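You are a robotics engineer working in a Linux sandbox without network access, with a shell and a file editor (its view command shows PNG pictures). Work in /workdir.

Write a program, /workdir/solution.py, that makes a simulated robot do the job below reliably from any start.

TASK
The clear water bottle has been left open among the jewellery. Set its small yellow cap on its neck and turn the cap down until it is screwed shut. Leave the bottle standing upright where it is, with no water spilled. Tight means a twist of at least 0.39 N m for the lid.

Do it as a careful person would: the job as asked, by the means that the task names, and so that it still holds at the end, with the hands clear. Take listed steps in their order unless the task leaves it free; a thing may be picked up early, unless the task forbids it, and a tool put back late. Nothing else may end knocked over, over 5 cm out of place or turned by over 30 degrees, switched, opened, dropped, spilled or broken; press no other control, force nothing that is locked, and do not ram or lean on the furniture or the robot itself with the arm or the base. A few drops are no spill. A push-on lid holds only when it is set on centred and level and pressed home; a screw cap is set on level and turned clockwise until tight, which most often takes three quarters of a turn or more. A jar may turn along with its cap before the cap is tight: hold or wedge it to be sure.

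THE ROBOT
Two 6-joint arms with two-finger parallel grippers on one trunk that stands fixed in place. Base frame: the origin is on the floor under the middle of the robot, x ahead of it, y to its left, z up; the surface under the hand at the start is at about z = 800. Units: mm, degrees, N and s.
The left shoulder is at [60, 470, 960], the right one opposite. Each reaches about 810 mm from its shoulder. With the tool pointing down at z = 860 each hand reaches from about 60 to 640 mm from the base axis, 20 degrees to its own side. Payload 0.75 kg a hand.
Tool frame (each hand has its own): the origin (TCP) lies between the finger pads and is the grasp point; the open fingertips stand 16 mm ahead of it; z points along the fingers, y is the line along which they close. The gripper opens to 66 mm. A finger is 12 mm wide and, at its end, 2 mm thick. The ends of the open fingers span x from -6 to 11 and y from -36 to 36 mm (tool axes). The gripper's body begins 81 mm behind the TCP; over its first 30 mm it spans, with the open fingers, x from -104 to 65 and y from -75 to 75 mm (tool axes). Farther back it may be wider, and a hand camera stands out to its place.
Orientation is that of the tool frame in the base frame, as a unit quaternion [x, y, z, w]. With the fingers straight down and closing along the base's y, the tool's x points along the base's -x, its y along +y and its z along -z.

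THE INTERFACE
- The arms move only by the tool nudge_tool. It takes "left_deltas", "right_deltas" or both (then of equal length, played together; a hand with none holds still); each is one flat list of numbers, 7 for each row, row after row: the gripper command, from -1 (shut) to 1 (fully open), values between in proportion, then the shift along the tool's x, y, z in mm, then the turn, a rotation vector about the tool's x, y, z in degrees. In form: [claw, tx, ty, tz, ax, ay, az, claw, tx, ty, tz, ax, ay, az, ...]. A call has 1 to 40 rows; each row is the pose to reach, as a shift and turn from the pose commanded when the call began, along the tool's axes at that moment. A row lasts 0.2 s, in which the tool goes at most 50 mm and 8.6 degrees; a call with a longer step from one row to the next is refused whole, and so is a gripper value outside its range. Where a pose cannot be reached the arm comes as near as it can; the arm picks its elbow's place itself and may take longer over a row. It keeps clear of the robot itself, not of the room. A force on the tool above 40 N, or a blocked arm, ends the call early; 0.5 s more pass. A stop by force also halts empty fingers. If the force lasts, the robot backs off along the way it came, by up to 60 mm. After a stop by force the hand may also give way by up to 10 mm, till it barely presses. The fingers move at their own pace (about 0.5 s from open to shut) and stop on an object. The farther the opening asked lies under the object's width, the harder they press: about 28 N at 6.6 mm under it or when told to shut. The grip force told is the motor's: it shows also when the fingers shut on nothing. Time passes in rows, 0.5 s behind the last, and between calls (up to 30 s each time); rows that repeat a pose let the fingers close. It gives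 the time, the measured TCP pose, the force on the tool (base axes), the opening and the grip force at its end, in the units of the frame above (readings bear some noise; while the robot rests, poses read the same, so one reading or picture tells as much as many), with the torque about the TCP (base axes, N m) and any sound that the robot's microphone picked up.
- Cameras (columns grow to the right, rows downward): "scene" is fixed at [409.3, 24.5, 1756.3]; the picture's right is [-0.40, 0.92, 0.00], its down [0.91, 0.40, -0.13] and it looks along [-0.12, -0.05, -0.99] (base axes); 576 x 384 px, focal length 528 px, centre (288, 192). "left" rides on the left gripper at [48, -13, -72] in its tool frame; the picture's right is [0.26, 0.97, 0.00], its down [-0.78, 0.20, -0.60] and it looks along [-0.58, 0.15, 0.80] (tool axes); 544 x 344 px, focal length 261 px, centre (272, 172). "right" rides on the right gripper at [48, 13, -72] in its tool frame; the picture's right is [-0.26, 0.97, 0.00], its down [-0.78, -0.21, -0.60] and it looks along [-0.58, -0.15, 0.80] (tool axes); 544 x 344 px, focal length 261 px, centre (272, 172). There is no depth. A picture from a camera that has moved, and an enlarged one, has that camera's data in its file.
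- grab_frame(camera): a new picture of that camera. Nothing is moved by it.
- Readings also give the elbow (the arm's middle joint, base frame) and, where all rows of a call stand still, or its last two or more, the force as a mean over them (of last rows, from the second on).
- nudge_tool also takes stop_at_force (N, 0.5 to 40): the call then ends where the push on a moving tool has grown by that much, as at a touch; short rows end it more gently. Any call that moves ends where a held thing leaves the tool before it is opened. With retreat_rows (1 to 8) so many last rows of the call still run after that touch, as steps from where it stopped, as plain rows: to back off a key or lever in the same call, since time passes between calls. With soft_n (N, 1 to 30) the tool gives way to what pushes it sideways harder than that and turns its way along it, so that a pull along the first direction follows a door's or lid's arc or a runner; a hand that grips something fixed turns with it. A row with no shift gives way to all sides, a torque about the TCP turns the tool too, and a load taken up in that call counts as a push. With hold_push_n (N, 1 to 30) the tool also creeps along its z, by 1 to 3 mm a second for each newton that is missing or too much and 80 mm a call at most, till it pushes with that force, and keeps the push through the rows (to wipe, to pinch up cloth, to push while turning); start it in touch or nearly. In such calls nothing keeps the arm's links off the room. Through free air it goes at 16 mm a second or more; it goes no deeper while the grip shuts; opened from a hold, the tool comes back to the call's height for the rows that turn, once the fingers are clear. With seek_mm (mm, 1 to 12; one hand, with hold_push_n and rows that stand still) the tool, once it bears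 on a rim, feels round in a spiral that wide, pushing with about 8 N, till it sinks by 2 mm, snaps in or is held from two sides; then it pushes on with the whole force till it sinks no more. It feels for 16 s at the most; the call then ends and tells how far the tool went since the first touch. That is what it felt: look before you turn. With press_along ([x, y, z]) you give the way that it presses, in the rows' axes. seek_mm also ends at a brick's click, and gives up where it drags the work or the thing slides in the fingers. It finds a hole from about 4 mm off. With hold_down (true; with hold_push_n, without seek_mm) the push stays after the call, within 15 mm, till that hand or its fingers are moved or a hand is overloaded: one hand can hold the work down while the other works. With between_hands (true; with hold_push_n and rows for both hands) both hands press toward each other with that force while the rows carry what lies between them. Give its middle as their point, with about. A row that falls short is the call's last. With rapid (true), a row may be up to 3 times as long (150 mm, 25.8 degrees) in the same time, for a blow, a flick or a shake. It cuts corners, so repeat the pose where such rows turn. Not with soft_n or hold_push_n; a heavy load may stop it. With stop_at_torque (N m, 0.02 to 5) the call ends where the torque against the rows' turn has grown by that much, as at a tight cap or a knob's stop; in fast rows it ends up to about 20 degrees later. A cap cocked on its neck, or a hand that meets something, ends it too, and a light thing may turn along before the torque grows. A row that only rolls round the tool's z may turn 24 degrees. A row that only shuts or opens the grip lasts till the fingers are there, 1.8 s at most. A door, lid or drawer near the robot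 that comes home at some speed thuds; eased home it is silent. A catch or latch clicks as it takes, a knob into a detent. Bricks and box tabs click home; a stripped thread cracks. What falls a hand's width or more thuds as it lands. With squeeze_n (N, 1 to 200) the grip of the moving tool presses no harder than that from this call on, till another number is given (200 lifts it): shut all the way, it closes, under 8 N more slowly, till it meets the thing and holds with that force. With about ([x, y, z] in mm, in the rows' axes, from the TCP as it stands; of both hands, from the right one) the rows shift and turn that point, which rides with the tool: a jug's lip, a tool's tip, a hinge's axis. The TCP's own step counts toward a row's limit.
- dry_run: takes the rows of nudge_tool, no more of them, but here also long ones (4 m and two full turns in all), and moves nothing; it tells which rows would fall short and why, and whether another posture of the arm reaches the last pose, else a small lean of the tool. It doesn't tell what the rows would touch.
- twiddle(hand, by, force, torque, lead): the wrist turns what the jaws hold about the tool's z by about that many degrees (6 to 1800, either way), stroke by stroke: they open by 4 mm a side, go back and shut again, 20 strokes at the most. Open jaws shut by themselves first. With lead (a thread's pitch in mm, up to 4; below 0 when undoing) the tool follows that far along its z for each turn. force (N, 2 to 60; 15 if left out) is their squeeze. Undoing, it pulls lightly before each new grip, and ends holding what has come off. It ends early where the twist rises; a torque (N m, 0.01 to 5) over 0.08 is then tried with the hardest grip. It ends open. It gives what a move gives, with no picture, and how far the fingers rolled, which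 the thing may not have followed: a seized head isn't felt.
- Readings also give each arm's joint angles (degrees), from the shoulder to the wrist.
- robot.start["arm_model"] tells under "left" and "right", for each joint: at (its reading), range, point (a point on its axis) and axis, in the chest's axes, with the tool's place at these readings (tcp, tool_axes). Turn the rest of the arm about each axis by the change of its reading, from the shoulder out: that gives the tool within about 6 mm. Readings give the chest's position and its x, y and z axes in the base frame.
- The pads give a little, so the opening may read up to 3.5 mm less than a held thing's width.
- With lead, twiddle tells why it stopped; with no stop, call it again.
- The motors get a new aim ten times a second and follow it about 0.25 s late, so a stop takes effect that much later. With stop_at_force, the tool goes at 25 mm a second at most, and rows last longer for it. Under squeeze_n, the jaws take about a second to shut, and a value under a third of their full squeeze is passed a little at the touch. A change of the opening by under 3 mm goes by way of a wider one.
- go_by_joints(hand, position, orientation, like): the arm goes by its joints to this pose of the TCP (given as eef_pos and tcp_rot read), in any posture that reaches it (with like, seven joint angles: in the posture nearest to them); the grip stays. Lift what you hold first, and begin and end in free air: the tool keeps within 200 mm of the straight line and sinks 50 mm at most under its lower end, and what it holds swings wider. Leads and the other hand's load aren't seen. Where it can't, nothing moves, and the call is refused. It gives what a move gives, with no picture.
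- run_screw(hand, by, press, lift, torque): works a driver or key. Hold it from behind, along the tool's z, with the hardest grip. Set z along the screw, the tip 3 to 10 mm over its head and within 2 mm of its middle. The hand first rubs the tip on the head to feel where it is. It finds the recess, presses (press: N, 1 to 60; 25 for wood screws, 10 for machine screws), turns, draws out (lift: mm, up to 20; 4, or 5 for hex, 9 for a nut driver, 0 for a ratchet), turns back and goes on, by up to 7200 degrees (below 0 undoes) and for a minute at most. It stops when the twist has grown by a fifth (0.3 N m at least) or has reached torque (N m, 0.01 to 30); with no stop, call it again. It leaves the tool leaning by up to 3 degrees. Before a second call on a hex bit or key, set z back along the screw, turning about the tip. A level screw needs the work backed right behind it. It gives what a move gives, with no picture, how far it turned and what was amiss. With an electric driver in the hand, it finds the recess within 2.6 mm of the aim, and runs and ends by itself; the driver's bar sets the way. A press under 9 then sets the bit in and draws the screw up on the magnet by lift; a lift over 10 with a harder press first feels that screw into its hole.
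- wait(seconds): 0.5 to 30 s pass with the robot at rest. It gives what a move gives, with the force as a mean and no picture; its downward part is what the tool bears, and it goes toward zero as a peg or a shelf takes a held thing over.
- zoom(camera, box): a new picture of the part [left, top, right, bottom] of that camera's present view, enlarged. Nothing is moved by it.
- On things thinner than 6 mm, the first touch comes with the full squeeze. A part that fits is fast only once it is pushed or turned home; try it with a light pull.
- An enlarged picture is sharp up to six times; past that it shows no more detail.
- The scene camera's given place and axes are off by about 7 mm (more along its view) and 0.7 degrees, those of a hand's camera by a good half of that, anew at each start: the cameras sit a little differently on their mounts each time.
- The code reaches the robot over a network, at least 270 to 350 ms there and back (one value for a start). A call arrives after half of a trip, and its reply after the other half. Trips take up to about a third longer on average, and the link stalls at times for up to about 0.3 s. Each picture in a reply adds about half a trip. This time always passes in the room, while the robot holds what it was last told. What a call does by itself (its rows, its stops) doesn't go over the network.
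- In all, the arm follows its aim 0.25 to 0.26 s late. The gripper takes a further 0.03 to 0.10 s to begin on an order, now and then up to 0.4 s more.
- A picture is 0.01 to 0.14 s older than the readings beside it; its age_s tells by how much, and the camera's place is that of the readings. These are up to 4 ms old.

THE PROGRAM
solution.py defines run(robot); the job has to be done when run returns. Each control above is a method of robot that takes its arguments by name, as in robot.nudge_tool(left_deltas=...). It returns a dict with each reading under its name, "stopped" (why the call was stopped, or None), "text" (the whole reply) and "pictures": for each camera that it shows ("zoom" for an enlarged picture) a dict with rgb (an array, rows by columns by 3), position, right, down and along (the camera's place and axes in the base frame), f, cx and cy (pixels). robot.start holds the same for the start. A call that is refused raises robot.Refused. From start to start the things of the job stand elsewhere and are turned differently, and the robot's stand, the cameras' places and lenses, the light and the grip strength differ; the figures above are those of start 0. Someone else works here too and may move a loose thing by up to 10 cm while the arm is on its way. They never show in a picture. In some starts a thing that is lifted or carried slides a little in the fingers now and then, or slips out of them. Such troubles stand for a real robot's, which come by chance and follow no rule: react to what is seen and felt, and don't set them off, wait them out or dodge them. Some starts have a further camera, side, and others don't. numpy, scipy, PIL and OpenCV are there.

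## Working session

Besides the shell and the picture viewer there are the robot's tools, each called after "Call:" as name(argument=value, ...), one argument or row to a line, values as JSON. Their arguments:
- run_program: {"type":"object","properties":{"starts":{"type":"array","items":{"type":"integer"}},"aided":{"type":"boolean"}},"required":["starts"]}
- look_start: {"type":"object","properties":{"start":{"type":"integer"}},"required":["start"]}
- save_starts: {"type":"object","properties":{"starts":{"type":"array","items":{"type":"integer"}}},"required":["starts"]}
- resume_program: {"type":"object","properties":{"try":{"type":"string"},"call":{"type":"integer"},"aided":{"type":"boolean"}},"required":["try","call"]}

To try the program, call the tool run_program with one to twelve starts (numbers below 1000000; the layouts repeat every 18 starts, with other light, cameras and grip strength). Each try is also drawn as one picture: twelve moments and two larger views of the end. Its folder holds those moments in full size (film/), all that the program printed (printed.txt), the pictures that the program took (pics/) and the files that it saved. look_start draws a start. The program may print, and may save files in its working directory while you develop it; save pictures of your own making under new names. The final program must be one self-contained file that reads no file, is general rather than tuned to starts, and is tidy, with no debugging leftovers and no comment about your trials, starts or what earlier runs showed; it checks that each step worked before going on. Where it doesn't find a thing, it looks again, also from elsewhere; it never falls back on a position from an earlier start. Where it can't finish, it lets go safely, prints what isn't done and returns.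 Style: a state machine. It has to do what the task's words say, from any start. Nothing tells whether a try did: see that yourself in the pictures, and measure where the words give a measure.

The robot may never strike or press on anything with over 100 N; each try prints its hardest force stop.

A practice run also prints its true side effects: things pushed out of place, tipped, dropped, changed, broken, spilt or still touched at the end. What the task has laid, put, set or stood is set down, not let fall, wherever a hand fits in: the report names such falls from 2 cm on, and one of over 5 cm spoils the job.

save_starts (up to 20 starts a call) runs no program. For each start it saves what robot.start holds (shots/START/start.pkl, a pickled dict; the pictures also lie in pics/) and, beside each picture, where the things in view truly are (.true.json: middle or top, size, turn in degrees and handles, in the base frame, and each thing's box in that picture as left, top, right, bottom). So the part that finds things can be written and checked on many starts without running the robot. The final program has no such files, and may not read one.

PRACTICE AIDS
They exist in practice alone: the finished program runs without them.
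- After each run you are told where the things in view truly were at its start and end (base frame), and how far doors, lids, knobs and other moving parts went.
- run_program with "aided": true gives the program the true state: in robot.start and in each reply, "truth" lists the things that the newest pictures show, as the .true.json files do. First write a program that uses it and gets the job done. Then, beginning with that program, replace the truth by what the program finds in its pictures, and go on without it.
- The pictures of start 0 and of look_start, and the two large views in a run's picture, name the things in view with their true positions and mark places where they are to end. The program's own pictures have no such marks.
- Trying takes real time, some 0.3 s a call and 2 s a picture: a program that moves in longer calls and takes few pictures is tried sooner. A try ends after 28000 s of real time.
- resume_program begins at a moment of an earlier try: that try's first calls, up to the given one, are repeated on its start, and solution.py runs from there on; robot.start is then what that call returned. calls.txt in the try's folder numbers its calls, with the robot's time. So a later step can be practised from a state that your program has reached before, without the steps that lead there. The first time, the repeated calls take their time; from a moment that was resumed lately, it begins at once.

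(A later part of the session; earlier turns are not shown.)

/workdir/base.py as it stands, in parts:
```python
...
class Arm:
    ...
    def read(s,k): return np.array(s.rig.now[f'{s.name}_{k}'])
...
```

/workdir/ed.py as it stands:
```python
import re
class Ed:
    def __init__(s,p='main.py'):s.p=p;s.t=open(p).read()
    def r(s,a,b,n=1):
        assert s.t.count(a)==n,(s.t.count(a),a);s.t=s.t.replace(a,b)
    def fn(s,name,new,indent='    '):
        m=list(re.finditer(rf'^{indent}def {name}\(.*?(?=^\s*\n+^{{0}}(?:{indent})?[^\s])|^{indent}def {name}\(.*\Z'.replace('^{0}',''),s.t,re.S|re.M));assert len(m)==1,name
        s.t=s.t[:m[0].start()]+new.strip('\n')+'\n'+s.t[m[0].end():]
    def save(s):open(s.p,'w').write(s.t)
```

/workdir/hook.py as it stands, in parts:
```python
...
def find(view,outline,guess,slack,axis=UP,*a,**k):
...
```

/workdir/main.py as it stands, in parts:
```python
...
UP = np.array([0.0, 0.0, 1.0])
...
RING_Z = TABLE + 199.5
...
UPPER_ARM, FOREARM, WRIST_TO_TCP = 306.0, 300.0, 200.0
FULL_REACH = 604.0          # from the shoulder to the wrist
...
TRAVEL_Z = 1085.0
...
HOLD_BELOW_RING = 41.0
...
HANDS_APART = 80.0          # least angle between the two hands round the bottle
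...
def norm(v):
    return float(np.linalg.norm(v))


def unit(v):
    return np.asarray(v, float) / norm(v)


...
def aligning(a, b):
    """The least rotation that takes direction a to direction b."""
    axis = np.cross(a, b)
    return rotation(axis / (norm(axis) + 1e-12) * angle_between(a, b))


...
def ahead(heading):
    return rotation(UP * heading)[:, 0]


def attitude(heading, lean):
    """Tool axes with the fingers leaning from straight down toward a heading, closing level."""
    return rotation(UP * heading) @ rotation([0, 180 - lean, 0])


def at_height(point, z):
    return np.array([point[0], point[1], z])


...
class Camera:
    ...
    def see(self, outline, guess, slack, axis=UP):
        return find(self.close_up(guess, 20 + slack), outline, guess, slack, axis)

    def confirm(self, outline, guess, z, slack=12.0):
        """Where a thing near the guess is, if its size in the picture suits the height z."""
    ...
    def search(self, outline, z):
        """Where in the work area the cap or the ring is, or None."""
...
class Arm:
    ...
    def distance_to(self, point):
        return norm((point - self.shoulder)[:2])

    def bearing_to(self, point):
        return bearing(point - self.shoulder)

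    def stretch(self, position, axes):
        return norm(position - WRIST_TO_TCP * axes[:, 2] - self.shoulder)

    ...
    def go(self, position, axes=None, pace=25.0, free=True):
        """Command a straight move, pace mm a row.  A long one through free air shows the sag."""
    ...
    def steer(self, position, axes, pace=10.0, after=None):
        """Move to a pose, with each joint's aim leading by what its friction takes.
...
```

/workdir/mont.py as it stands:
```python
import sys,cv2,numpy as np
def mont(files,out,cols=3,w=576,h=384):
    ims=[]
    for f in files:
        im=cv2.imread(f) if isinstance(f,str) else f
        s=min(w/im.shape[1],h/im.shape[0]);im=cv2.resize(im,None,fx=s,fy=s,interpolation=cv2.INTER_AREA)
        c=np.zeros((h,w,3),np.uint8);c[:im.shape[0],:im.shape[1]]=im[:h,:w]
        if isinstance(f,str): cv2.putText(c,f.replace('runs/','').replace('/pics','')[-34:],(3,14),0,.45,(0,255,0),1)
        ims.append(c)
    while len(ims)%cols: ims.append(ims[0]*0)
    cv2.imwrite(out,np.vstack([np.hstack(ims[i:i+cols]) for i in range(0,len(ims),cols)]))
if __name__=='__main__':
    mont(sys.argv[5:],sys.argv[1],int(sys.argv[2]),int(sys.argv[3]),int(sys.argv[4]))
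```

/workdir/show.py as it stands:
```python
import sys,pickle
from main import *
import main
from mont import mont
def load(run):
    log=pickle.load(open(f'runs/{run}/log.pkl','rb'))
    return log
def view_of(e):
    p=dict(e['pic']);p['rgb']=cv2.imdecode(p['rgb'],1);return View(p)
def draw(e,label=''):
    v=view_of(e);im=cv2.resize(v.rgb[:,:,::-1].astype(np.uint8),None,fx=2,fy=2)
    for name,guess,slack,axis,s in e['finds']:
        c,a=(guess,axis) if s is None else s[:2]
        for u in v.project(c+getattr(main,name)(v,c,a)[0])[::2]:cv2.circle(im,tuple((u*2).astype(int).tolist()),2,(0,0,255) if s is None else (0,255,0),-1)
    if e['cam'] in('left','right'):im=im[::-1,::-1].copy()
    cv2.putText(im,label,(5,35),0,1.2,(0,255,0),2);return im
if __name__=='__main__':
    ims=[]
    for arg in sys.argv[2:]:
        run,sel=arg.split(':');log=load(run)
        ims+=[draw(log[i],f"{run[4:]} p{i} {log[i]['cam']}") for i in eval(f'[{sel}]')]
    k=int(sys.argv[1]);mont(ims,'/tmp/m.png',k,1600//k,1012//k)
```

```bash
cd /workdir && for s in 120 124; do echo "== $s"; grep -n -B3 -A1 -E "MISS|NONECK" runs/019_start$s/log.txt | cut -c1-210 | head -24; done; for s in 110 122; do echo "== $s"; grep -n -B1 -E "MISS|NONECK" runs/019_start$s/log.txt | cut -c1-210; done
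```

```text
== 120
40-#35 58.9 r [459.6 -161.7 1066.7] miss [0.8 -0.2 -1.7] e [3.8 1.6 -11.6] h47 F [17 10 4] Mz 0.14 0.30 g 30.4 q [34 2 98 15 37 -21] w[456 -50 907]y171t1 l[464 -164 1061]y-65t6
41- p14 right ring [470.6 -4.3 947.5] d [12.5 41.2 -52.] tilt [-5.9 15.9] 0.66 0.66 tool [-1.5 99.8 170.7]
42-#37 62.5 r [468. -67.2 1025.4] miss [1.3 -0.5 3.1] e [-1.5 -4.3 2.3] h47 F [-12 -14 -2] Mz 0.05 0.18 g 30.4 q [44 16 87 3 31 -5] w[456 -50 907]y171t1 l[473 -71 1018]y-65t6
43: p15 right ring MISS [470.6 -4.3 976.3]
44-#39 64.9 r [464.5 -84.9 1019.3] miss [-0. 1.6 -4.8] e [0.9 3.2 -14.6] h47 F [16 15 2] Mz 0.06 0.16 g 30.4 q [42 14 91 7 31 -9] w[455 -51 907]y171t1 l[470 -89 1012]y-65t6
45: p16 right ring MISS [470.6 -4.3 971.2]
46-STATE relocate_bottle 64.9 turned 0 twist 0.00 heads -77 89 5 drift [0. 0. 0.]
--
53-#46 78.8 l [302.2 226.5 1126.2] e [1.9 -3.1 -13.8] h-45 F [0 -2 -10] Mz 0.01 0.01 g 66.1 q [45 -14 94 0 82 0] w[455 -49 906]y171t0 l[469 -91 1014]y-65t6
54-#47 80.2 r [464.2 -87. 1087.6] miss [0.8 0.4 2.6] e [1.5 2.4 -20.6] h47 F [-1 0 -10] Mz -0.07 0.01 g 30.4 q [42 11 82 5 42 -7] w[455 -49 906]y171t0 l[468 -89 1081]y-61t7
55-#48 82.7 r [304.8 -228.4 1138.6] e [4.5 1.2 -1.4] h45 F [10 8 7] Mz 0.04 -0.01 g 30.4 q [44 -30 114 1 51 -1] w[455 -49 906]y171t0 l[304 -226 1130]y-62t6
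56: p18 scene ring MISS [290.9 -248.2 997.4]
57- p19 scene ring [457.2 -45.3 1033.3] d [-0.9 -0.1 34.5] tilt [-4.4 2.4] 0.99 1.00
== 124
24-SWING
25-#21 37.4 r [371.3 -52.4 1018.2] e [71. 177.2 -121.8] h53 F [3 2 8] Mz -0.09 0.08 g 66.0 q [53 12 126 0 -47 0] w[486 126 906]y85t0 l[489 238 1055]y-94t2
26-#22 39.4 r [473.3 13.8 979.7] miss [-2. 3.8 -19.8] e [-2.9 -0.7 -10.3] h79 F [-14 -10 4] Mz -0.32 0.06 g 66.0 q [38 38 89 -57 -52 44] w[486 126 906]y85t0 l[489 239 1055]y-94t2
27: p10 right ring MISS [498.2 122.7 999.5]
28-STATE relocate_bottle 39.4 turned 0 twist 0.00 heads 79 -2 -80 drift [0. 0. 0.]
--
33-#27 48.4 r [301.9 -226.1 1124.9] e [1.6 3.5 -15.1] h45 F [1 2 -9] Mz -0.01 0.01 g 66.0 q [45 -14 94 0 82 0] w[486 126 906]y85t0 l[488 239 1056]y-94t2
34-#28 49.6 l [483.1 238.4 1084.9] miss [-2.3 0.5 -0.1] e [0.4 -1.9 -15.9] h-38 F [-1 0 -10] Mz 0.05 0.03 g 30.2 q [25 -2 99 15 41 -21] w[486 126 906]y85t0 l[486 240 1074]y-95t2
35-#29 51.7 l [305.6 228.7 1138.9] e [5.3 -0.9 -1.1] h-45 F [9 -6 8] Mz 0.00 0.00 g 30.2 q [44 -29 114 0 51 0] w[486 126 906]y85t0 l[307 230 1127]y-101t2
36: p12 scene ring MISS [288. 240.9 1002.9]
37- p13 scene ring [497.9 123. 1020.9] d [-0.3 0.2 10.3] tilt [-4.6 2.9] 0.99 1.00
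== 110
42- p15 left ring [534.3 70.2 1002.] d [-0.3 3.6 -2.8] tilt [6.1 4.] 0.97 0.91 tool [13.3 -35.3 77.5]
43: p16 left cap_ MISS [525.2 125.8 1053.2]
== 122
4-STATE locate 5.9 turned 0 twist 0.00 heads 0 0 0 drift [0. 0. 0.]
5: p3 scene ring MISS [389.7 -57.7 998.1]
```

```bash
cd /workdir && grep -n -E "t[3-9] l|out of reach|STATE" runs/019_start121/log.txt | cut -c1-250 | head -30
```

```text
1:STATE prepare 0.0 turned 0 twist 0.00 heads 0 0 0 drift [0. 0. 0.]
4:STATE locate 6.7 turned 0 twist 0.00 heads 0 0 0 drift [0. 0. 0.]
7:STATE pick_cap 6.7 turned 0 twist 0.00 heads 69 -11 -68 drift [0. 0. 0.]
22:STATE carry_cap 30.3 turned 0 twist 0.00 heads 69 -11 -68 drift [0. 0. 0.]
25:STATE hold_bottle 37.1 turned 0 twist 0.00 heads 69 -11 -68 drift [0. 0. 0.]
37:#33 56.2 r [601.9 92.4 983.1] miss [-0.6 -1.6 19.3] e [2.7 -4.2 6.6] h68 F [2 1 4] Mz -0.35 0.05 g 66.0 q [39 70 25 -81 -30 84] w[581 111 906]y51t0 l[552 228 1067]y-93t2 right hand out of reach, approached as far as the arm can: row 5 (row 5: join
38:#34 57.5 r [599.5 93.4 980.3] miss [-3. -0.6 16.5] e [-2.4 -0.5 5.2] h69 F [3 3 3] Mz -0.37 0.02 g 66.0 q [39 70 25 -79 -31 82] w[581 111 906]y51t0 l[552 228 1067]y-93t2 right hand out of reach, approached as far as the arm can: row 2 (row 2: join
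39:#35 58.6 r [598.7 93.5 977.7] miss [-3.8 -0.5 13.9] e [-5.4 0.4 3.] h69 F [0 1 5] Mz -0.35 0.02 g 66.0 q [39 70 26 -79 -31 82] w[581 111 906]y51t0 l[552 228 1067]y-93t2 right hand out of reach, approached as far as the arm can: row 1 (row 1: joint
40:#36 60.1 r [600.2 91.6 977.8] e [1.5 -1.9 0.1] h69 F [-5 -4 6] Mz -0.36 0.04 g 40.2 q [39 70 26 -79 -32 82] w[576 112 907]y51t3 l[552 228 1067]y-93t2
45:#41 67.5 r [596.4 94.7 967.6] e [3.9 -3.4 -34.8] h70 F [-4 -4 0] Mz -0.04 0.02 g 47.1 q [39 71 26 -78 -32 80] w[573 114 908]y52t4 l[552 228 1068]y-93t2
46:#42 69.1 r [595.9 94.2 967.1] miss [-0.5 -0.5 23.5] e [-0.5 -1. 2.1] h70 F [5 5 2] Mz -0.41 -0.01 g 47.1 q [39 71 28 -72 -32 74] w[573 115 908]y52t5 l[552 228 1068]y-93t2 right hand out of reach, approached as far as the arm can: row 4 (row 4: joi
47:STATE sight_neck 69.1 turned 0 twist 0.00 heads 69 -11 -68 drift [0. 0. 0.]
48:#43 70.3 l [546.2 228.7 1078.1] miss [-0.6 0.2 8.2] e [3.6 -3.1 -19.9] h-34 F [17 -8 5] Mz -0.08 -0.26 g 30.6 q [24 8 87 12 40 -17] w[573 115 908]y52t5 l[548 229 1067]y-93t1
50:#45 73.2 l [547. 173.8 1056.5] miss [1.4 2.2 11.3] e [-2.9 3.8 -8.] h-34 F [-15 10 -4] Mz -0.03 -0.27 g 30.6 q [30 14 84 5 36 -7] w[573 115 908]y52t5 l[550 174 1045]y-93t1
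54:#48 76.8 l [552.3 122. 1044.2] miss [1.2 -1.9 1.8] e [-0.8 2.2 -7.3] h-34 F [-16 12 -7] Mz -0.04 -0.19 g 30.6 q [36 21 76 -2 38 2] w[573 115 908]y52t5 l[555 123 1033]y-93t2
55:STATE seat_cap 76.8 turned 0 twist 0.00 heads 69 -11 -68 drift [0. 0. 0.]
60:#50 79.9 l [555.9 116.3 1035.1] miss [-0.1 0.1 -5.2] e [3.5 -1.1 -26.6] h-34 F [18 -12 2] Mz 0.07 -0.12 g 30.6 q [37 20 81 -8 28 7] w[573 115 908]y52t5 l[560 118 1023]y-92t4
65:#52 83.3 l [557.4 114.1 1036.4] miss [0.3 -0.3 0.2] e [-1.2 2.1 -8.1] h-34 F [-15 12 -4] Mz -0.08 -0.12 g 30.6 q [37 21 80 -11 29 8] w[573 115 908]y52t5 l[562 116 1025]y-92t5
70:#54 86.7 l [558.5 113.4 1025.8] miss [0.1 -0.4 0.6] e [-0. -0.9 1.7] h-34 F [2 -3 9] Mz -0.03 0.07 g 30.6 q [37 22 81 -11 28 8] w[573 115 908]y52t5 l[563 115 1014]y-92t6
75:#57 90.7 l [558.6 113.3 1025.9] miss [0.1 -0.1 -0.4] e [-0.7 -0.4 -20.5] h-34 F [-4 3 -7] Mz -0.09 -0.11 g 30.4 q [37 22 81 -11 28 9] w[573 115 908]y52t5 l[563 115 1014]y-92t5
76:#58 92.2 l [559.1 114.3 1026.5] e [-0.2 0.6 -19.9] h-34 F [1 1 -2] Mz 0.05 -0.08 g 59.3 q [37 22 81 -12 28 9] w[573 115 908]y52t5 l[563 115 1014]y-92t5
77:#59 93.7 l [534.2 133.5 1040.5] miss [0.2 0.5 -3.2] e [3. -3.7 -22.6] h-34 F [13 -11 0] Mz -0.02 -0.06 g 59.3 q [36 17 82 -3 36 4] w[573 115 908]y52t5 l[563 115 1014]y-92t5
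78:STATE regrip 93.7 turned 0 twist 0.00 heads 69 -11 -68 drift [0. 0. 0.]
79:#60 94.7 r [595.7 93.9 967.] e [-0.2 -0.3 -0.1] h70 F [2 2 2] Mz -0.07 0.02 g 46.9 q [39 71 28 -72 -32 73] w[573 115 908]y52t5 l[563 115 1014]y-92t5
80:#61 96.9 l [550.1 146.7 1043.9] miss [-0.1 0.6 1.9] e [-1.8 0.6 -7.7] h-68 F [-20 7 -6] Mz 0.25 -0.05 g 59.3 q [24 24 70 37 56 -58] w[573 115 908]y52t5 l[563 115 1014]y-92t5 H13.4 D[1.8 1. -3.2]
81:#63 101.2 l [525.3 120.7 1047.9] miss [-2.2 0.6 -1.] e [-1.8 2.1 -7.8] h-11 F [-14 14 -6] Mz -0.18 -0.07 g 59.3 q [44 20 75 -31 49 46] w[573 115 908]y52t5 l[563 115 1014]y-92t5 H13.4 D[3.4 0.4 -6.3]
82:#65 104.7 l [561.7 113.6 1034.6] miss [2. -0.6 4.2] e [-2.3 0. -7.7] h-11 F [-6 4 1] Mz 0.27 0.02 g 59.3 q [44 25 75 -42 41 55] w[573 115 908]y52t5 l[563 115 1014]y-92t5 H13.4 D[-1.2 -0.9 -0.2]
83:#67 107.1 l [559.1 115.3 1022.3] miss [0.6 2. -2.9] e [2.1 1.4 -2.] h-11 F [2 -2 4] Mz -0.02 -0.04 g 59.3 q [44 25 76 -43 40 56] w[573 115 908]y52t5 l[563 115 1014]y-92t5 H13.6 D[0.1 -0.3 -0.1]
84:#69 109.3 l [557.5 113.5 1023.2] miss [-1.1 0.5 -2.] e [-0.6 2.3 -9.3] h-11 F [-12 14 -5] Mz -0.28 -0.01 g 59.3 q [44 25 76 -42 41 55] w[573 115 908]y52t5 l[563 115 1014]y-92t5 H13.6 D[-0.2 0.1 0.2]
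85:#71 111.9 l [559. 112.3 1027.3] miss [0.5 -0.8 1.9] e [-1.2 -1.9 -21.] h-11 F [-3 2 -4] Mz 0.13 -0.02 g 59.3 q [44 25 75 -42 41 55] w[573 115 908]y52t5 l[563 115 1014]y-92t5 H13.6 D[-0.1 -0.1 -0.2]
```

```bash
cd /workdir && sed -n 25,46p runs/019_start121/log.txt | cut -c1-420; python - <<'E'
import pickle
s=pickle.load(open('shots/0/start.pkl','rb'))
m=s['arm_model']['right']
for k in m: print(k,m[k])
E
python show.py 3 019_start120:12,13,14,15 019_start124:10 019_start110:16
```

```text
STATE hold_bottle 37.1 turned 0 twist 0.00 heads 69 -11 -68 drift [0. 0. 0.]
SWING
#23 40.6 r [402.6 -78.4 1016.9] e [102.3 151.3 -123.1] h49 F [4 2 6] Mz 0.06 0.09 g 66.0 q [49 12 126 0 -47 0] w[581 111 906]y51t0 l[552 227 1064]y-93t2
#24 43.0 r [531.1 14.7 978.6] miss [-0.9 2.7 -20.9] e [-3.5 -0.1 -10.7] h69 F [-14 -11 4] Mz 0.20 0.09 g 66.0 q [37 42 80 -52 -44 43] w[581 111 906]y51t0 l[552 227 1065]y-93t2
 p11 right ring [616. 88.3 993.5] d [42.6 -31. -6.] tilt [5.5 -2.7] 0.80 0.79 tool [-18.2 -53.1 98.5]
#26 46.8 r [601.6 45.1 997.3] miss [1.4 -1. -2.2] e [-2.9 0.8 -12.8] h68 F [-21 -15 3] Mz 0.28 0.07 g 66.0 q [35 56 48 -70 -36 69] w[581 111 906]y51t0 l[552 227 1065]y-93t2
 p12 right ring [610.6 88.9 1002.] d [-5.3 0.6 8.6] tilt [7.1 -1.8] 0.74 0.80 tool [-4.5 8. 44.]
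#28 49.7 r [607.1 85.1 1009.9] miss [-4. -3.6 1.9] e [1.3 -1.2 -11.6] h69 F [-11 -9 7] Mz 0.37 0.06 g 66.0 q [38 69 21 -90 -31 94] w[581 111 906]y51t0 l[552 228 1066]y-93t2
 p13 right ring [605.4 92.6 1005.3] d [-5.3 3.7 3.3] tilt [6.9 -1.8] 0.68 0.80 tool [4.9 3.9 6.3]
#30 52.0 r [605.7 88.8 1010.8] miss [-0.1 -3.6 -0.5] e [2.1 -1.6 -12.1] h68 F [-8 -8 6] Mz 0.36 0.04 g 66.0 q [38 69 20 -90 -30 95] w[581 111 906]y51t0 l[552 228 1066]y-93t2
 p14 right ring [605.6 92.8 1004.6] d [0.2 0.3 -0.7] tilt [7.3 -1.7] 0.68 0.81 tool [6.3 1.1 3.7]
#32 54.2 r [605. 89.5 1009.6] e [1.4 -0.9 -13.3] h68 F [-9 -8 7] Mz 0.40 0.07 g 66.0 q [38 70 20 -90 -30 95] w[581 111 906]y51t0 l[552 228 1067]y-93t2
#33 56.2 r [601.9 92.4 983.1] miss [-0.6 -1.6 19.3] e [2.7 -4.2 6.6] h68 F [2 1 4] Mz -0.35 0.05 g 66.0 q [39 70 25 -81 -30 84] w[581 111 906]y51t0 l[552 228 1067]y-93t2 right hand out of reach, approached as far as the arm can: row 5 (row 5: joint 2 at its end (1 is at the shoulder); short by 8.0 mm and 0.0 degrees)
#34 57.5 r [599.5 93.4 980.3] miss [-3. -0.6 16.5] e [-2.4 -0.5 5.2] h69 F [3 3 3] Mz -0.37 0.02 g 66.0 q [39 70 25 -79 -31 82] w[581 111 906]y51t0 l[552 228 1067]y-93t2 right hand out of reach, approached as far as the arm can: row 2 (row 2: joint 2 at its end (1 is at the shoulder); short by 5.0 mm and 1.0 degrees)
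#35 58.6 r [598.7 93.5 977.7] miss [-3.8 -0.5 13.9] e [-5.4 0.4 3.] h69 F [0 1 5] Mz -0.35 0.02 g 66.0 q [39 70 26 -79 -31 82] w[581 111 906]y51t0 l[552 228 1067]y-93t2 right hand out of reach, approached as far as the arm can: row 1 (row 1: joint 2 at its end (1 is at the shoulder); short by 5.0 mm and 0.0 degrees)
#36 60.1 r [600.2 91.6 977.8] e [1.5 -1.9 0.1] h69 F [-5 -4 6] Mz -0.36 0.04 g 40.2 q [39 70 26 -79 -32 82] w[576 112 907]y51t3 l[552 228 1067]y-93t2
#37 61.6 r [600.1 91.8 974.2] e [1.4 -1.7 -3.5] h69 F [-10 -10 6] Mz 0.31 0.05 g 66.0 q [39 70 26 -79 -32 82] w[581 111 906]y51t0 l[552 228 1067]y-93t2
#38 63.2 r [600.1 90.9 961.9] miss [1.1 -1.2 0.7] e [2.7 -2.7 0.3] h69 F [-1 -2 4] Mz 0.26 0.04 g 66.0 q [39 71 27 -77 -31 80] w[581 111 906]y51t0 l[552 228 1068]y-93t2
#39 64.8 r [601. 90.3 958.2] miss [2. -1.8 -3.] e [4.7 -4.4 -29.3] h68 F [19 14 -9] Mz 0.36 0.02 g 66.0 q [39 70 28 -75 -31 77] w[580 111 907]y51t0 l[552 228 1068]y-93t2
#40 66.1 r [597.7 93.7 965.3] miss [-1.3 1.6 4.1] e [5.2 -4.4 -37.1] h69 F [-2 -3 -4] Mz -0.34 -0.01 g 66.0 q [39 71 26 -77 -31 80] w[579 112 907]y52t1 l[552 228 1068]y-93t2
#41 67.5 r [596.4 94.7 967.6] e [3.9 -3.4 -34.8] h70 F [-4 -4 0] Mz -0.04 0.02 g 47.1 q [39 71 26 -78 -32 80] w[573 114 908]y52t4 l[552 228 1068]y-93t2
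#42 69.1 r [595.9 94.2 967.1] miss [-0.5 -0.5 23.5] e [-0.5 -1. 2.1] h70 F [5 5 2] Mz -0.41 -0.01 g 47.1 q [39 71 28 -72 -32 74] w[573 115 908]y52t5 l[552 228 1068]y-93t2 right hand out of reach, approached as far as the arm can: row 4 (row 4: joint 2 at its end (1 is at the shoulder); short by 9.0 mm and 0.0 degrees)
at [60.06, 15.49, 0.0, 58.01, -0.01, 107.26, 59.93]
range [[-175.0, 175.0], [-104.0, 70.0], [0.0, 0.0], [2.0, 178.0], [-175.0, 175.0], [-105.0, 126.0], [-175.0, 175.0]]
point [[60.0, -470.0, -48.0], [60.0, -470.0, 0.0], [60.0, -470.0, 0.0], [128.6, -350.8, 273.2], [224.3, -184.6, 330.0], [272.2, -101.6, 358.4], [271.5, -102.8, 253.6]]
axis [[0.0, 0.0, 1.0], [-0.8666, 0.4991, 0.0], [0.0, 0.0, 0.0], [-0.8666, 0.4991, 0.0], [0.4785, 0.8309, 0.284], [-0.8665, 0.4991, -0.0002], [-0.0065, -0.0117, -0.9999]]
slides [False, False, False, False, False, False, False]
tcp [271.0, -103.9, 158.7]
tool_axes [[-1.0, -0.0014, 0.0057], [-0.0014, 0.9999, -0.0117], [-0.0057, -0.0117, -0.9999]]
```

View /tmp/m.png

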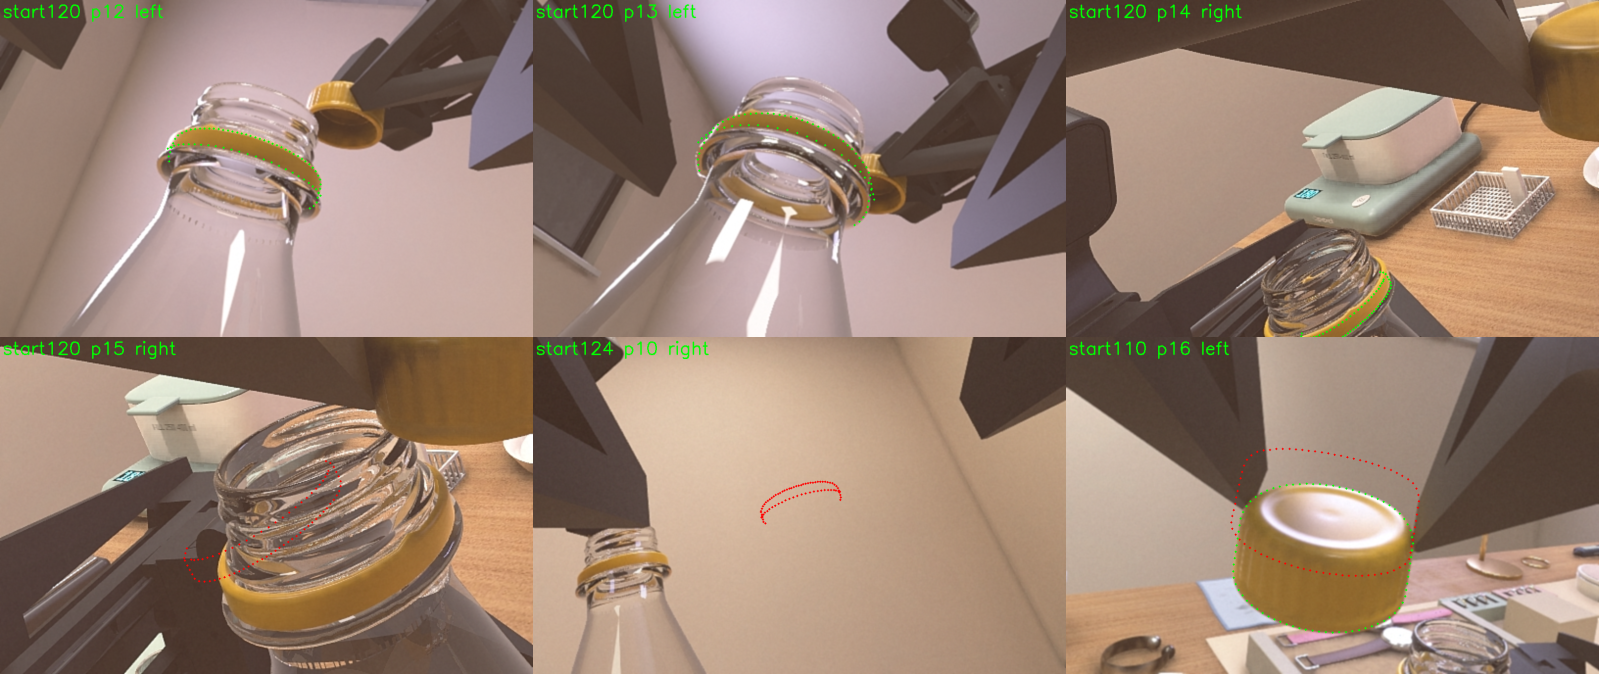

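```bash
cd /workdir && cat > an1.py <<'E'
import glob,re,pickle,sys
from main import *
np.set_printoptions(precision=1,suppress=True,linewidth=200)
def vec(s):return np.array([float(x) for x in s.split()])
for d in sorted(sum([glob.glob(f'runs/{p}_*') for p in sys.argv[1:]],[])):
    try:T=open(d+'/log.txt').read()
    except:continue
    if 'STATE sight_neck' not in T:continue
    H=T.split('STATE sight_neck')[0].split('STATE hold_bottle')[-1]
    hh=float(re.search(r'heads (\S+)',H).group(1));left=ahead(hh+90)
    R=re.findall(r'ring \[(.*?)\] d \[(.*?)\] tilt \[(.*?)\] (\S+) (\S+) tool \[(.*?)\]',H)
    M=re.findall(r'#\d+ \S+ [lr] \[(.*?)\].* g (\S+) q \[(.*?)\] w\[(.*?)\]y\S+t(\d+)',H)
    if not R or not M:continue
    ring=vec(R[-1][0]);tilt=vec(R[-1][2])@left[:2]
    P=vec(M[-1][0]);dw=vec(M[-1][3])-vec(M[0][3])
    S=T.split('STATE sight_neck')[1]
    r2=re.findall(r'ring \[(.*?)\] d \[(.*?)\] tilt \[(.*?)\] (\S+) (\S+) tool \[(.*?)\]',S)
    side=1 if hh>0 else -1
    def px(t):
        t=vec(t)-[48,-13*side,-72];A=np.array([[.26*side,.97,0],[-.78,.2*side,-.6],[-.58,.15*side,.8]])@t
        return (np.array([272,172])+261*A[:2]/A[2]).round()
    print(d[5:],f'tilt {tilt:5.1f} went {(P-ring)@left:5.1f} bottle {dw@left:5.1f} fwd {dw@ahead(hh):4.1f} t{M[-1][4]} q2 {M[-1][2].split()[1]} d0',vec(R[0][1]),'|',vec(r2[0][1]),r2[0][3],r2[0][4],px(r2[0][5]),px(r2[1][5]),vec(r2[1][1]))
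E
python an1.py 017 018 019
```

```text
018_start10 tilt  -0.3 went   0.7 bottle   0.0 fwd  0.0 t0 q2 44 d0 [  3.7  -0.7 -14.8] | [-12.7  -5.4   1.5] 0.98 0.82 [132.  45.] [206.  81.] [ 0.7 -0.9  0.4]
018_start15 tilt   0.4 went   1.6 bottle  -1.2 fwd  0.8 t2 q2 53 d0 [41.9  4.2 -7. ] | [ 4.4 -9.4  4.9] 0.98 0.83 [383.  75.] [341.  88.] [ 2.7  0.2 -0.8]
018_start17 tilt   2.5 went  -0.6 bottle  -1.8 fwd  1.3 t1 q2 47 d0 [-27.9  12.6 -16.1] | [-0.3  3.4  2.3] 0.98 0.75 [152.  48.] [205.  63.] [0.  2.1 3.1]
018_start3 tilt  -2.2 went   0.7 bottle   0.0 fwd  0.0 t0 q2 49 d0 [-18.4   6.8  -7.2] | [-4.5 -1.7 -3. ] 0.97 0.84 [136.  44.] [190.  70.] [-1.9 -1.1  1.4]
018_start5 tilt   4.3 went  -1.0 bottle  -0.9 fwd  0.5 t1 q2 70 d0 [-25.2  22.5  -8.8] | [ 2.5  6.5 -0.4] 0.99 0.93 [164.  49.] [205.  54.] [-1.1  0.8 -0.7]
018_start9 tilt   3.5 went  -4.3 bottle  -3.8 fwd  1.1 t1 q2 39 d0 [-40.7  14.5  -9.9] | [10.   2.1  7. ] 0.99 0.84 [164.  69.] [210.  71.] [-0.9  7.2  2.6]
019_start108 tilt   6.0 went  -4.1 bottle  -2.9 fwd  0.8 t0 q2 42 d0 [-20.   -1.    0.5] | [ 5.8 -3.9 -7.6] 0.98 0.76 [161.  54.] [209.  78.] [ 2.8  1.1 -0. ]
019_start109 tilt  -1.2 went  -1.3 bottle  -0.8 fwd  1.2 t0 q2 37 d0 [-1.2 -1.   0.5] | [-6.4  4.1  1.8] 0.98 0.87 [145.  42.] [209.  67.] [0.7 0.3 1.1]
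019_start110 tilt   2.7 went  -3.9 bottle  -2.6 fwd  1.8 t1 q2 51 d0 [-16.5 -12.5   2.3] | [  6.5 -10.    5.6] 0.95 0.71 [158.  52.] [213.  44.] [-0.3  3.6 -2.8]
019_start112 tilt  -0.5 went   0.7 bottle   0.0 fwd  0.0 t0 q2 50 d0 [-0.3 -3.9 -7.2] | [-5.4  2.7  1.7] 0.98 0.83 [403.  61.] [339.  84.] [ 0.5 -1.8  1.9]
019_start114 tilt   4.2 went  -0.9 bottle  -1.0 fwd  0.2 t0 q2 62 d0 [-45.2  12.  -11.8] | [-4.9  4.  -3.1] 0.98 0.83 [142.  45.] [207.  77.] [2.3 5.1 0. ]
019_start115 tilt  -0.1 went   0.4 bottle   1.0 fwd  0.3 t1 q2 42 d0 [ -7.3 -26.2  -9.2] | [ -3.4 -10.    2.6] 0.99 0.79 [393.  54.] [339.  71.] [ 0.6 -1.8  2.8]
019_start116 tilt  -0.5 went  -1.4 bottle   1.2 fwd  0.7 t2 q2 43 d0 [-20.    1.2   7.6] | [-7.6  3.1  2.8] 0.99 0.81 [144.  51.] [211.  74.] [0.7 3.2 1.7]
019_start119 tilt  -7.0 went   1.5 bottle   6.2 fwd  1.0 t3 q2 66 d0 [ 8.2 -6.8 11.3] | [-1.2  6.8 -0.3] 0.98 0.75 [159.  42.] [205.  59.] [0.1 1.1 3.9]
019_start120 tilt  -2.1 went   2.4 bottle   0.7 fwd  1.2 t0 q2 40 d0 [-27.8  -6.4  15.1] | [ 12.5  41.2 -52. ] 0.66 0.66 [393.  17.] [243.  97.] [-26.1 -13.1  18. ]
019_start121 tilt  -7.4 went   9.6 bottle   8.9 fwd  0.9 t5 q2 71 d0 [ 42.6 -31.   -6. ] | [-8.4 -3.6  0. ] 0.98 0.81 [145.  33.] [204.  56.] [-1.4  0.6  3.6]
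019_start122 tilt   3.6 went  -0.1 bottle  -1.1 fwd  1.9 t1 q2 69 d0 [-18.7   3.5   5. ] | [-2.5  3.3 13.6] 0.98 0.91 [149.  69.] [197.  65.] [-4.8  0.6  0.8]
019_start124 tilt   0.9 went  -1.1 bottle   0.2 fwd  1.0 t0 q2 54 d0 [-65.4  39.7  -0.5] | [-10.7   2.2   1.8] 0.98 0.77 [136.  46.] [198.  80.] [-2.1  0.6  3.7]
```

```bash
cd /workdir && cp main.py main_v3.py && grep -h -A12 "STATE sight_neck" runs/01[89]_*/log.txt | grep " ring \[" | sed -E 's/.*\] +([01]\.[0-9]+) ([01]\.[0-9]+) tool.*/\1 \2/' | sort | head -8; sed -n '/STATE hold_bottle/,/STATE sight/p' runs/019_start119/log.txt | cut -c1-190
```

```text
0.66 0.66
0.81 0.87
0.83 0.71
0.92 0.90
0.92 0.91
0.92 0.91
0.92 0.96
0.93 0.88
STATE hold_bottle 36.0 turned 0 twist 0.00 heads 81 1 -77 drift [0. 0. 0.]
SWING
#23 39.6 r [351.2 -38.4 1018.3] e [50.7 191.4 -121.7] h56 F [2 2 8] Mz 0.01 0.15 g 66.0 q [56 12 126 0 -47 0] w[495 173 906]y92t0 l[462 282 1076]y-87t0
#24 41.8 r [468.2 54.4 981.4] miss [-1.1 -0.1 -18.1] e [-4.1 -1.4 -9.2] h81 F [-16 -12 4] Mz -0.29 0.12 g 66.0 q [41 42 80 -60 -48 48] w[495 173 906]y92t0 l[462 283 1076]y-87t0
 p11 right ring [495. 161.4 1010.8] d [8.2 -6.8 11.3] tilt [5.5 -4.9] 0.84 0.82 tool [-32.4 -9.3 109.1]
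#26 45.6 r [491.5 116.9 1011.8] miss [2.8 0. -5.] e [0.4 -2. -13.] h81 F [-19 -20 3] Mz 0.21 0.07 g 66.0 q [44 51 56 -69 -40 68] w[495 173 906]y92t0 l[462 283 1076]y-87t0
 p12 right ring [489. 164.8 1008.7] d [-6. 3.4 -2.2] tilt [5.6 -4.1] 0.81 0.85 tool [3.5 9.8 46.9]
#28 48.4 r [489.1 163.9 1014.] miss [-0.4 -0.8 -0.6] e [1. -2. -14.2] h81 F [-17 -20 6] Mz 0.32 0.09 g 66.0 q [48 62 34 -81 -34 84] w[495 173 906]y92t0 l[461 283 1076]y-87t0
 p13 right ring [486.4 164.4 1000.9] d [-2.6 -0.4 -7.8] tilt [7.2 0.9] 0.65 0.80 tool [13.3 1.6 0.1]
#30 50.6 r [489.2 164.3 1014.4] e [1.1 -1.6 -13.8] h81 F [-16 -19 4] Mz 0.31 0.07 g 66.0 q [48 62 34 -81 -34 84] w[495 173 906]y92t0 l[461 283 1076]y-87t0
#31 53.0 r [483.9 164.3 963.] miss [0.8 -0.6 3.] e [4. -2.5 -2.3] h81 F [-5 -6 8] Mz -0.38 -0.02 g 66.0 q [48 65 39 -69 -36 70] w[495 173 907]y92t0 l[461 283 1077]y-87t0
#32 55.0 r [484.5 163.7 960.5] e [4.6 -3.1 -4.8] h81 F [5 6 5] Mz -0.32 -0.02 g 50.9 q [48 65 39 -69 -36 69] w[489 174 907]y92t3 l[461 284 1076]y-87t0
#33 56.0 r [484.9 164.6 960.7] miss [0.4 0.9 24.2] e [0.5 -0.8 2.3] h82 F [-18 -18 12] Mz -0.40 0.02 g 50.9 q [48 66 38 -68 -37 68] w[489 175 908]y93t3 l[461 284 1077]y-87t0
STATE sight_neck 56.0 turned 0 twist 0.00 heads 81 1 -77 drift [0. 0. 0.]
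```

```bash
cd /workdir && python - <<'E'
from ed import Ed
e=Ed()
e.r("""EASY_REACH = 588.0
""","""LOWEST_ELBOW = 50.0         # over the shoulder
EASY_REACH = 588.0
""")
e.fn('within_reach','''
    def within_reach(self, position, axes):
        """The position, drawn level toward the shoulder as far as the arm's length and joints demand."""
        wrist = position - WRIST_TO_TCP * axes[:, 2] - self.shoulder
        reach = min(level_span(FULL_REACH, wrist[2]),
                    level_span(UPPER_ARM, LOWEST_ELBOW) + level_span(FOREARM, max(LOWEST_ELBOW - wrist[2], 0.0)))
        return position - max(norm(wrist[:2]) - reach, 0.0) * unit(at_height(wrist, 0))
''')
e.r('''def frame_about(axis, toward):''','''def level_span(length, rise):
    return float(np.sqrt(max(length ** 2 - rise ** 2, 0.0)))


def frame_about(axis, toward):''')
e.r('''    def plan_headings(self):
        """Share the room round the bottle: the holder's heading, and the capper's stroke and lean."""
        capper, holder, away = self.capper, self.holder, self.capper.side
        hold, top = self.bottle - HOLD_BELOW_RING * UP, self.bottle + 25 * UP
        self.hold_heading = holder.bearing_to(hold)
        for _ in range(25):
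            if holder.stretch(hold, attitude(self.hold_heading + away, 90)) < FULL_REACH - 6:
                self.hold_heading += away
        free = [heading for heading in capper.bearing_to(top) + np.arange(-42, 43)
                if away * (self.hold_heading - heading) >= HANDS_APART]
''','''    def bottle_has_moved(self):
        """Whether the camera overhead shows the bottle away from where it was found."""
        camera = self.fixed_cameras[0]
        if camera.confirm(ring_outline, self.bottle, RING_Z) is not None:
            return False
        place = camera.search(ring_outline, RING_Z)
        return place is not None and norm(place - self.bottle) > 20

    def hold_heading(self, ring):
        """The holder's heading, turned away from the capper as far as its reach allows."""
        arm, hold = self.holder, at_height(ring, RING_Z - HOLD_BELOW_RING)
        heading = arm.bearing_to(hold)
        for _ in range(25):
            if arm.stretch(hold, attitude(heading - arm.side, 90)) < FULL_REACH - 6:
                heading -= arm.side
        return heading

    def plan_headings(self):
        """Choose the capper's stroke and lean within the room that the holder leaves round the bottle."""
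        capper, top, taken = self.capper, self.bottle + 25 * UP, self.hold_heading(self.bottle)
        free = [heading for heading in capper.bearing_to(top) + np.arange(-42, 43)
                if capper.side * (taken - heading) >= HANDS_APART]
''')
e.r("or holder.distance_to(hold) > FULL_REACH","or self.holder.distance_to(top) > FULL_REACH")
e.r("self.hold_heading = self.seat_heading =","self.seat_heading =")
e.r('''        arm.go(at_height(lookout, TRAVEL_Z + 10), axes, 35.0)
''','''        arm.go(at_height(lookout, TRAVEL_Z + 10), axes, 35.0)
        if self.bottle_has_moved():
            return self.start_over
''')
e.r('''        forward, axes = ahead(self.hold_heading), attitude(self.hold_heading, 90)
        arm.steer(self.bottle - 115 * forward, axes, 25.0)
        ring = arm.camera.see(ring_outline, self.bottle, 45.0)
        if ring is None:
            return self.relocate_bottle
        axis = unit(UP + 3 * (ring.axis - forward * (ring.axis @ forward)))
        axes = aligning(UP, axis) @ axes
''','''        if self.bottle_has_moved():
            return self.relocate_bottle
        heading = self.hold_heading(self.bottle)
        arm.steer(self.bottle - 115 * ahead(heading), attitude(heading, 90), 25.0)
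        ring = arm.camera.see(ring_outline, self.bottle, 45.0) or arm.camera.see(ring_outline, self.bottle, 80.0)
        if ring is None:
            return self.relocate_bottle
        heading = self.hold_heading(ring.centre)
        forward = ahead(heading)
        axis = unit(UP + 3 * (ring.axis - forward * (ring.axis @ forward)))
        axes = aligning(UP, axis) @ attitude(heading, 90)
''')
e.r("arm.steer(ring.centre + 6 * axis - short * forward, axes)","arm.steer(ring.centre + 6 * UP - short * forward, axes)")
e.r("goal = ring.centre - HOLD_BELOW_RING * axis","goal = ring.centre - HOLD_BELOW_RING * UP")
e.r("SHOULDER_TAPER, 20) * axis","SHOULDER_TAPER, 20) * UP")
e.r("if norm((arm.position - self.bottle)[:2]) < 80:","if norm((arm.position - self.bottle)[:2]) < 100:")
e.r("((80, 58, 78), (95, 60, 105), (60, 50, 55))","((90, 55, 78), (105, 55, 105), (65, 48, 55))")
e.r('''                if ring is not None:
                    self.ring, self.axis = ring.centre, ring.axis''','''                if ring is not None and ring.contrast > 0.75:
                    self.ring, self.axis = ring.centre, ring.axis''')
e.save()
h=Ed('hook.py');h.r("{self.hold_heading:.0f}","{0 if self.bottle is None else self.hold_heading(self.bottle):.0f}");h.save()
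E
cat > t13.py <<'E'
import glob,time
from show import *
np.set_printoptions(precision=1,suppress=True,linewidth=200)
log=load('019_start124');e=log[10];v=view_of(e);g=e['finds'][0][1]
t=time.time();print(find(v,ring_outline,g,80.0),time.time()-t)
E
python t13.py; grep -n "^80\b\|^79\b\|^81\b" runs/016_start16/calls.txt | cut -c1-150; grep -n "STATE" runs/016_start16/log.txt | cut -c1-80
```

```text
Sighting(centre=array([432.4, 139.9, 994.2]), axis=array([-0., -0.,  1.]), contrast=0.8466751575469971, fit=0.8445945945945946, over_ring=None) 2.3235843181610107
79:79 143.2 s nudge_tool
80:80 144.3 s nudge_tool
81:81 144.7 s grab_frame
1:STATE prepare 0.0 turned 0 twist 0.00 heads 0 0 0 drift [0. 0. 0.]
4:STATE locate 6.2 turned 0 twist 0.00 heads 0 0 0 drift [0. 0. 0.]
7:STATE pick_cap 6.2 turned 0 twist 0.00 heads 80 -1 -79 drift [0. 0. 0.]
20:STATE carry_cap 26.5 turned 0 twist 0.00 heads 80 -1 -79 drift [0. 0. 0.]
23:STATE hold_bottle 33.9 turned 0 twist 0.00 heads 80 -1 -79 drift [0. 0. 0.]
38:STATE sight_neck 57.6 turned 0 twist 0.00 heads 80 -1 -79 drift [0. 0. 0.]
45:STATE seat_cap 64.4 turned 0 twist 0.00 heads 80 -1 -79 drift [0. 0. 0.]
77:STATE regrip 101.1 turned 0 twist 0.00 heads 80 -1 -79 drift [0. 0. 0.]
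90:STATE start_over 121.0 turned 0 twist 0.00 heads 80 -1 -79 drift [0. 0. 0.]
102:STATE locate 144.3 turned 0 twist 0.00 heads 80 -1 -79 drift [0. 0. 0.]
105:STATE pick_cap 144.3 turned 0 twist 0.00 heads 80 -1 -79 drift [0. 0. 0.]
115:STATE locate 161.8 turned 0 twist 0.00 heads 80 -1 -79 drift [0. 0. 0.]
118:STATE pick_cap 161.8 turned 0 twist 0.00 heads 80 -1 -79 drift [0. 0. 0.]
133:STATE carry_cap 182.8 turned 0 twist 0.00 heads 80 -1 -79 drift [0. 0. 0.]
135:STATE hand_over 185.3 turned 0 twist 0.00 heads 80 -1 -79 drift [0. 0. 0.]
137:STATE let_go_safely 187.4 turned 0 twist 0.00 heads 80 -1 -79 drift [0. 0. 0
```

```bash
cd /workdir && cat main.py hook.py > solution.py && python -c "import solution"
```

```text
(no output)
```

Call:
resume_program(
  try="016_start16",
  call=80,
  aided=true,
)

```text
start 16: the program ran to its end; ended at 441 s after 192 calls; force stops 1, the hardest at 40 N; side effects: none; picture: runs/020_start16/film.png
truly, at the start (base frame, mm): water bottle middle [486.0, 126.0, 906.0], turned 85.0 degrees; lid middle [370.0, -80.0, 806.0], turned -90.0 degrees; green ring dish middle [550.0, 290.0, 809.0], turned -90.0 degrees; rose gold butterfly bracelet chain middle [596.0, -143.0, 844.0]; scale tare key middle [498.0, 414.0, 819.0], slid to -0.0 (shut 0.0, open 2.0)
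truly, at the end (base frame, mm): water bottle middle [487.0, 128.0, 906.0], turned 87.0 degrees; lid middle [487.0, 128.0, 1010.0], turned -22.0 degrees; rose gold marquise ring middle [529.0, -360.0, 820.0], turned -88.0 degrees; dull gold band middle [535.0, 305.0, 805.0], turned -80.0 degrees; pearl sprig ring middle [552.0, -359.0, 820.0], turned -88.0 degrees; gold bar ring middle [510.0, -423.0, 820.0], turned -91.0 degrees; scale tare key middle [498.0, 414.0, 819.0], slid to -0.0 (shut 0.0, open 2.0); green ring dish middle [550.0, 290.0, 809.0], turned -90.0 degrees; dull silver twist ring middle [562.0, 272.0, 805.0], turned -30.0 degrees; rose gold bar ring middle [531.0, -424.0, 820.0], turned -91.0 degrees; rose gold spiral ring middle [572.0, -358.0, 819.0], turned -88.0 degrees; shell ring tray middle [564.0, -359.0, 811.0], turned -88.0 degrees; knot ring tray middle [594.0, -292.0, 811.0], turned -91.0 degrees; rose gold wreath ring middle [552.0, -422.0, 819.0], turned -91.0 degrees; bracelet display block middle [618.0, -182.0, 827.0], turned -90.0 degrees; white shell ring middle [593.0, -359.0, 819.0], turned -88.0 degrees
truly, parts that move: scale tare key slides from 0 (shut) to 2 (open) mm: -0 at the start, -0 to -0 on the way, -0 at the end; cleaner start key slides from 0 (shut) to 2 (open) mm: -0 at the start, -0 to -0 on the way, -0 at the end; cleaner lid turns from 0 (shut) to 105 (open) degrees: -0 at the start, -0 to -0 on the way, -0 at the end
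Done: the cap is screwed home, turned 277 degrees to 0.64 N m.
```

```bash
cd /workdir && python sm.py 020; sed -n '/STATE hand_over/,/STATE hold_bottle/p' runs/020_start16/log.txt | cut -c1-260 | head -50
```

```text
start16  loc pick loc pick carry hand_over recover relocate_bottle carry hold sight seat rt*4 OK | w[486, 127] d1,1 yaw1 tilt1 MISS 1 oor 0 stop 1 seek 0 over 3 F35 H ['10.6'] | 277 degrees to 0.64 N m.
STATE hand_over 196.9 turned 0 twist 0.00 heads 80 -1 -79 drift [0. 0. 0.]
#35 201.0 r [365.5 -81.9 1168.7] e [-2.1 4.9 -6.3] h145 F [4 19 2] Mz 0.15 0.01 g 30.4 q [75 15 88 -91 83 12] w[486 127 906]y86t0 l[392 -116 1157]y-149t91
#36 205.1 r [293.1 -5.9 1132.8] e [-2.5 -3.2 13.8] h-142 F [1 4 5] Mz -0.14 0.03 g 30.4 q [72 27 108 -156 97 -23] w[486 127 906]y86t0 l[327 -33 1147]y-134t5
#37 206.4 l [300.1 229.4 1141.2] e [-0.1 -0.1 1.2] h-45 F [3 -3 2] Mz 0.01 -0.14 g 66.0 q [45 -15 93 0 82 0] w[486 127 906]y86t0 l[327 -32 1147]y-133t4
#38 209.2 l [262.1 45. 1197.1] miss [-1.3 -2. -0.3] e [-2.2 4.7 2.5] h-52 F [-4 14 -10] Mz 0.07 -0.10 g 66.0 q [70 -3 78 -15 62 20] w[486 127 906]y86t0 l[328 -32 1146]y-133t4
 p19 left cap_ [331. -38.5 1146.6] d [31. -38.5 16.6] tilt [-3. -1.2] 0.76 0.68 tool [-40.4 2.4 112.4]
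#40 214.0 l [329.1 -36.4 1172.2] miss [0.6 -0. -1.2] e [-3.7 1.4 4.3] h-52 F [-10 21 -15] Mz -0.07 -0.14 g 66.0 q [66 18 56 -13 62 14] w[486 127 906]y86t0 l[328 -32 1145]y-133t4
 p20 left cap_ [326.8 -38.5 1144.2] d [-4.2 -0. -2.4] tilt [-2.4 -0.6] 0.72 0.62 tool [19.6 -4.5 19.6]
#42 216.5 l [324.6 -36.7 1158.1] miss [0.2 -0.4 -1.9] e [2.6 -4.3 -10.2] h-52 F [10 -22 12] Mz 0.03 -0.10 g 66.0 q [67 16 61 -14 59 16] w[486 127 906]y86t0 l[328 -32 1144]y-133t4
 p21 left cap_ [325.9 -37.6 1144.1] d [-0.9 0.9 -0.2] tilt [-2.1 -2.2] 0.69 0.61 tool [8.9 -0.2 11.]
#44 218.7 l [322.7 -35.7 1154.7] miss [-0.9 -0.2 -0.1] e [1.7 -4.5 -10.2] h-52 F [10 -22 11] Mz 0.03 -0.10 g 66.0 q [67 16 62 -14 58 16] w[486 127 906]y86t0 l[328 -32 1144]y-133t4
 p22 left cap_ [326.3 -37.8 1143.9] d [0.4 -0.2 -0.2] tilt [-2. -2.5] 0.68 0.66 tool [5. 1.1 10.4]
#46 221.6 l [323. -34.5 1155.1] e [2. -3.3 -9.8] h-52 F [6 -11 2] Mz -0.04 -0.14 g 30.4 q [67 16 63 -15 58 16] w[486 127 906]y86t0 l[328 -32 1143]y-133t4
#47 223.1 r [293.7 -5.2 1127.8] e [-1.9 -2.5 8.8] h-142 F [0 2 1] Mz -0.15 -0.03 g 65.5 q [72 27 109 -157 96 -23] w[486 127 906]y86t0 l[328 -32 1144]y-133t4
#48 225.2 r [257.4 -33.6 1081.3] e [0.3 -0.9 12.5] h-142 F [2 4 6] Mz 0.12 -0.06 g 65.5 q [76 30 117 -153 109 -20] w[486 127 906]y86t0 l[327 -32 1144]y-133t4
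#49 226.8 l [279.8 19.3 1160.] e [1.8 -4.7 -4.9] h-52 F [6 -17 9] Mz 0.07 0.16 g 30.4 q [70 2 81 -18 55 21] w[486 127 906]y86t0 l[285 22 1148]y-133t4
#50 230.8 r [360.8 -74.7 1148.3] e [-6.8 12.1 -26.7] h173 F [-4 3 -19] Mz 0.08 0.11 g 65.5 q [76 16 90 -92 83 9] w[486 127 906]y86t0 l[286 28 1162]y-132t4
#51 232.6 r [357.6 -95.2 1120.6] e [0. 0. 0.] h85 F [3 3 6] Mz -0.40 0.01 g 65.5 q [75 14 89 -77 83 10] w[486 127 906]y86t0 l[284 27 1163]y-133t3 stops so far: 1, the hardest at 40 N stopped in row 5 (right hand): the force on the tool passed its limit at 40 N
STATE recover 232.6 turned 0 twist 0.00 heads 80 -1 -79 drift [0. 0. 0.]
STATE relocate_bottle 232.6 turned 0 twist 0.00 heads 80 -1 -79 drift [0. 0. 0.]
#52 234.7 l [302.8 226. 1138.6] e [2.6 -3.5 -1.4] h-45 F [8 -9 6] Mz 0.01 -0.30 g 30.4 q [45 -30 114 0 50 0] w[486 127 906]y86t0 l[305 226 1127]y-126t1 stops so far: 1, the hardest at 40 N
 p24 scene ring MISS [282.7 257.1 996.7]
 p25 scene ring [495.9 144.3 1044.9] d [2.2 0.3 44.9] tilt [-2.1 0.8] 0.99 1.00
STATE carry_cap 234.7 turned 0 twist 0.00 heads 80 -1 -79 drift [0. 0. 0.]
#56 239.8 l [481.1 254.5 1072.9] miss [6.4 -3.1 -2.5] e [-2.8 -0. -2.3] h-37 F [-13 4 -5] Mz -0.12 -0.20 g 30.4 q [23 -4 104 17 37 -23] w[486 127 906]y86t0 l[485 255 1062]y-118t1 stops so far: 1, the hardest at 40 N
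STATE hold_bottle 239.8 turned 0 twist 0.00 heads 80 -1 -79 drift [0. 0. 0.]
```

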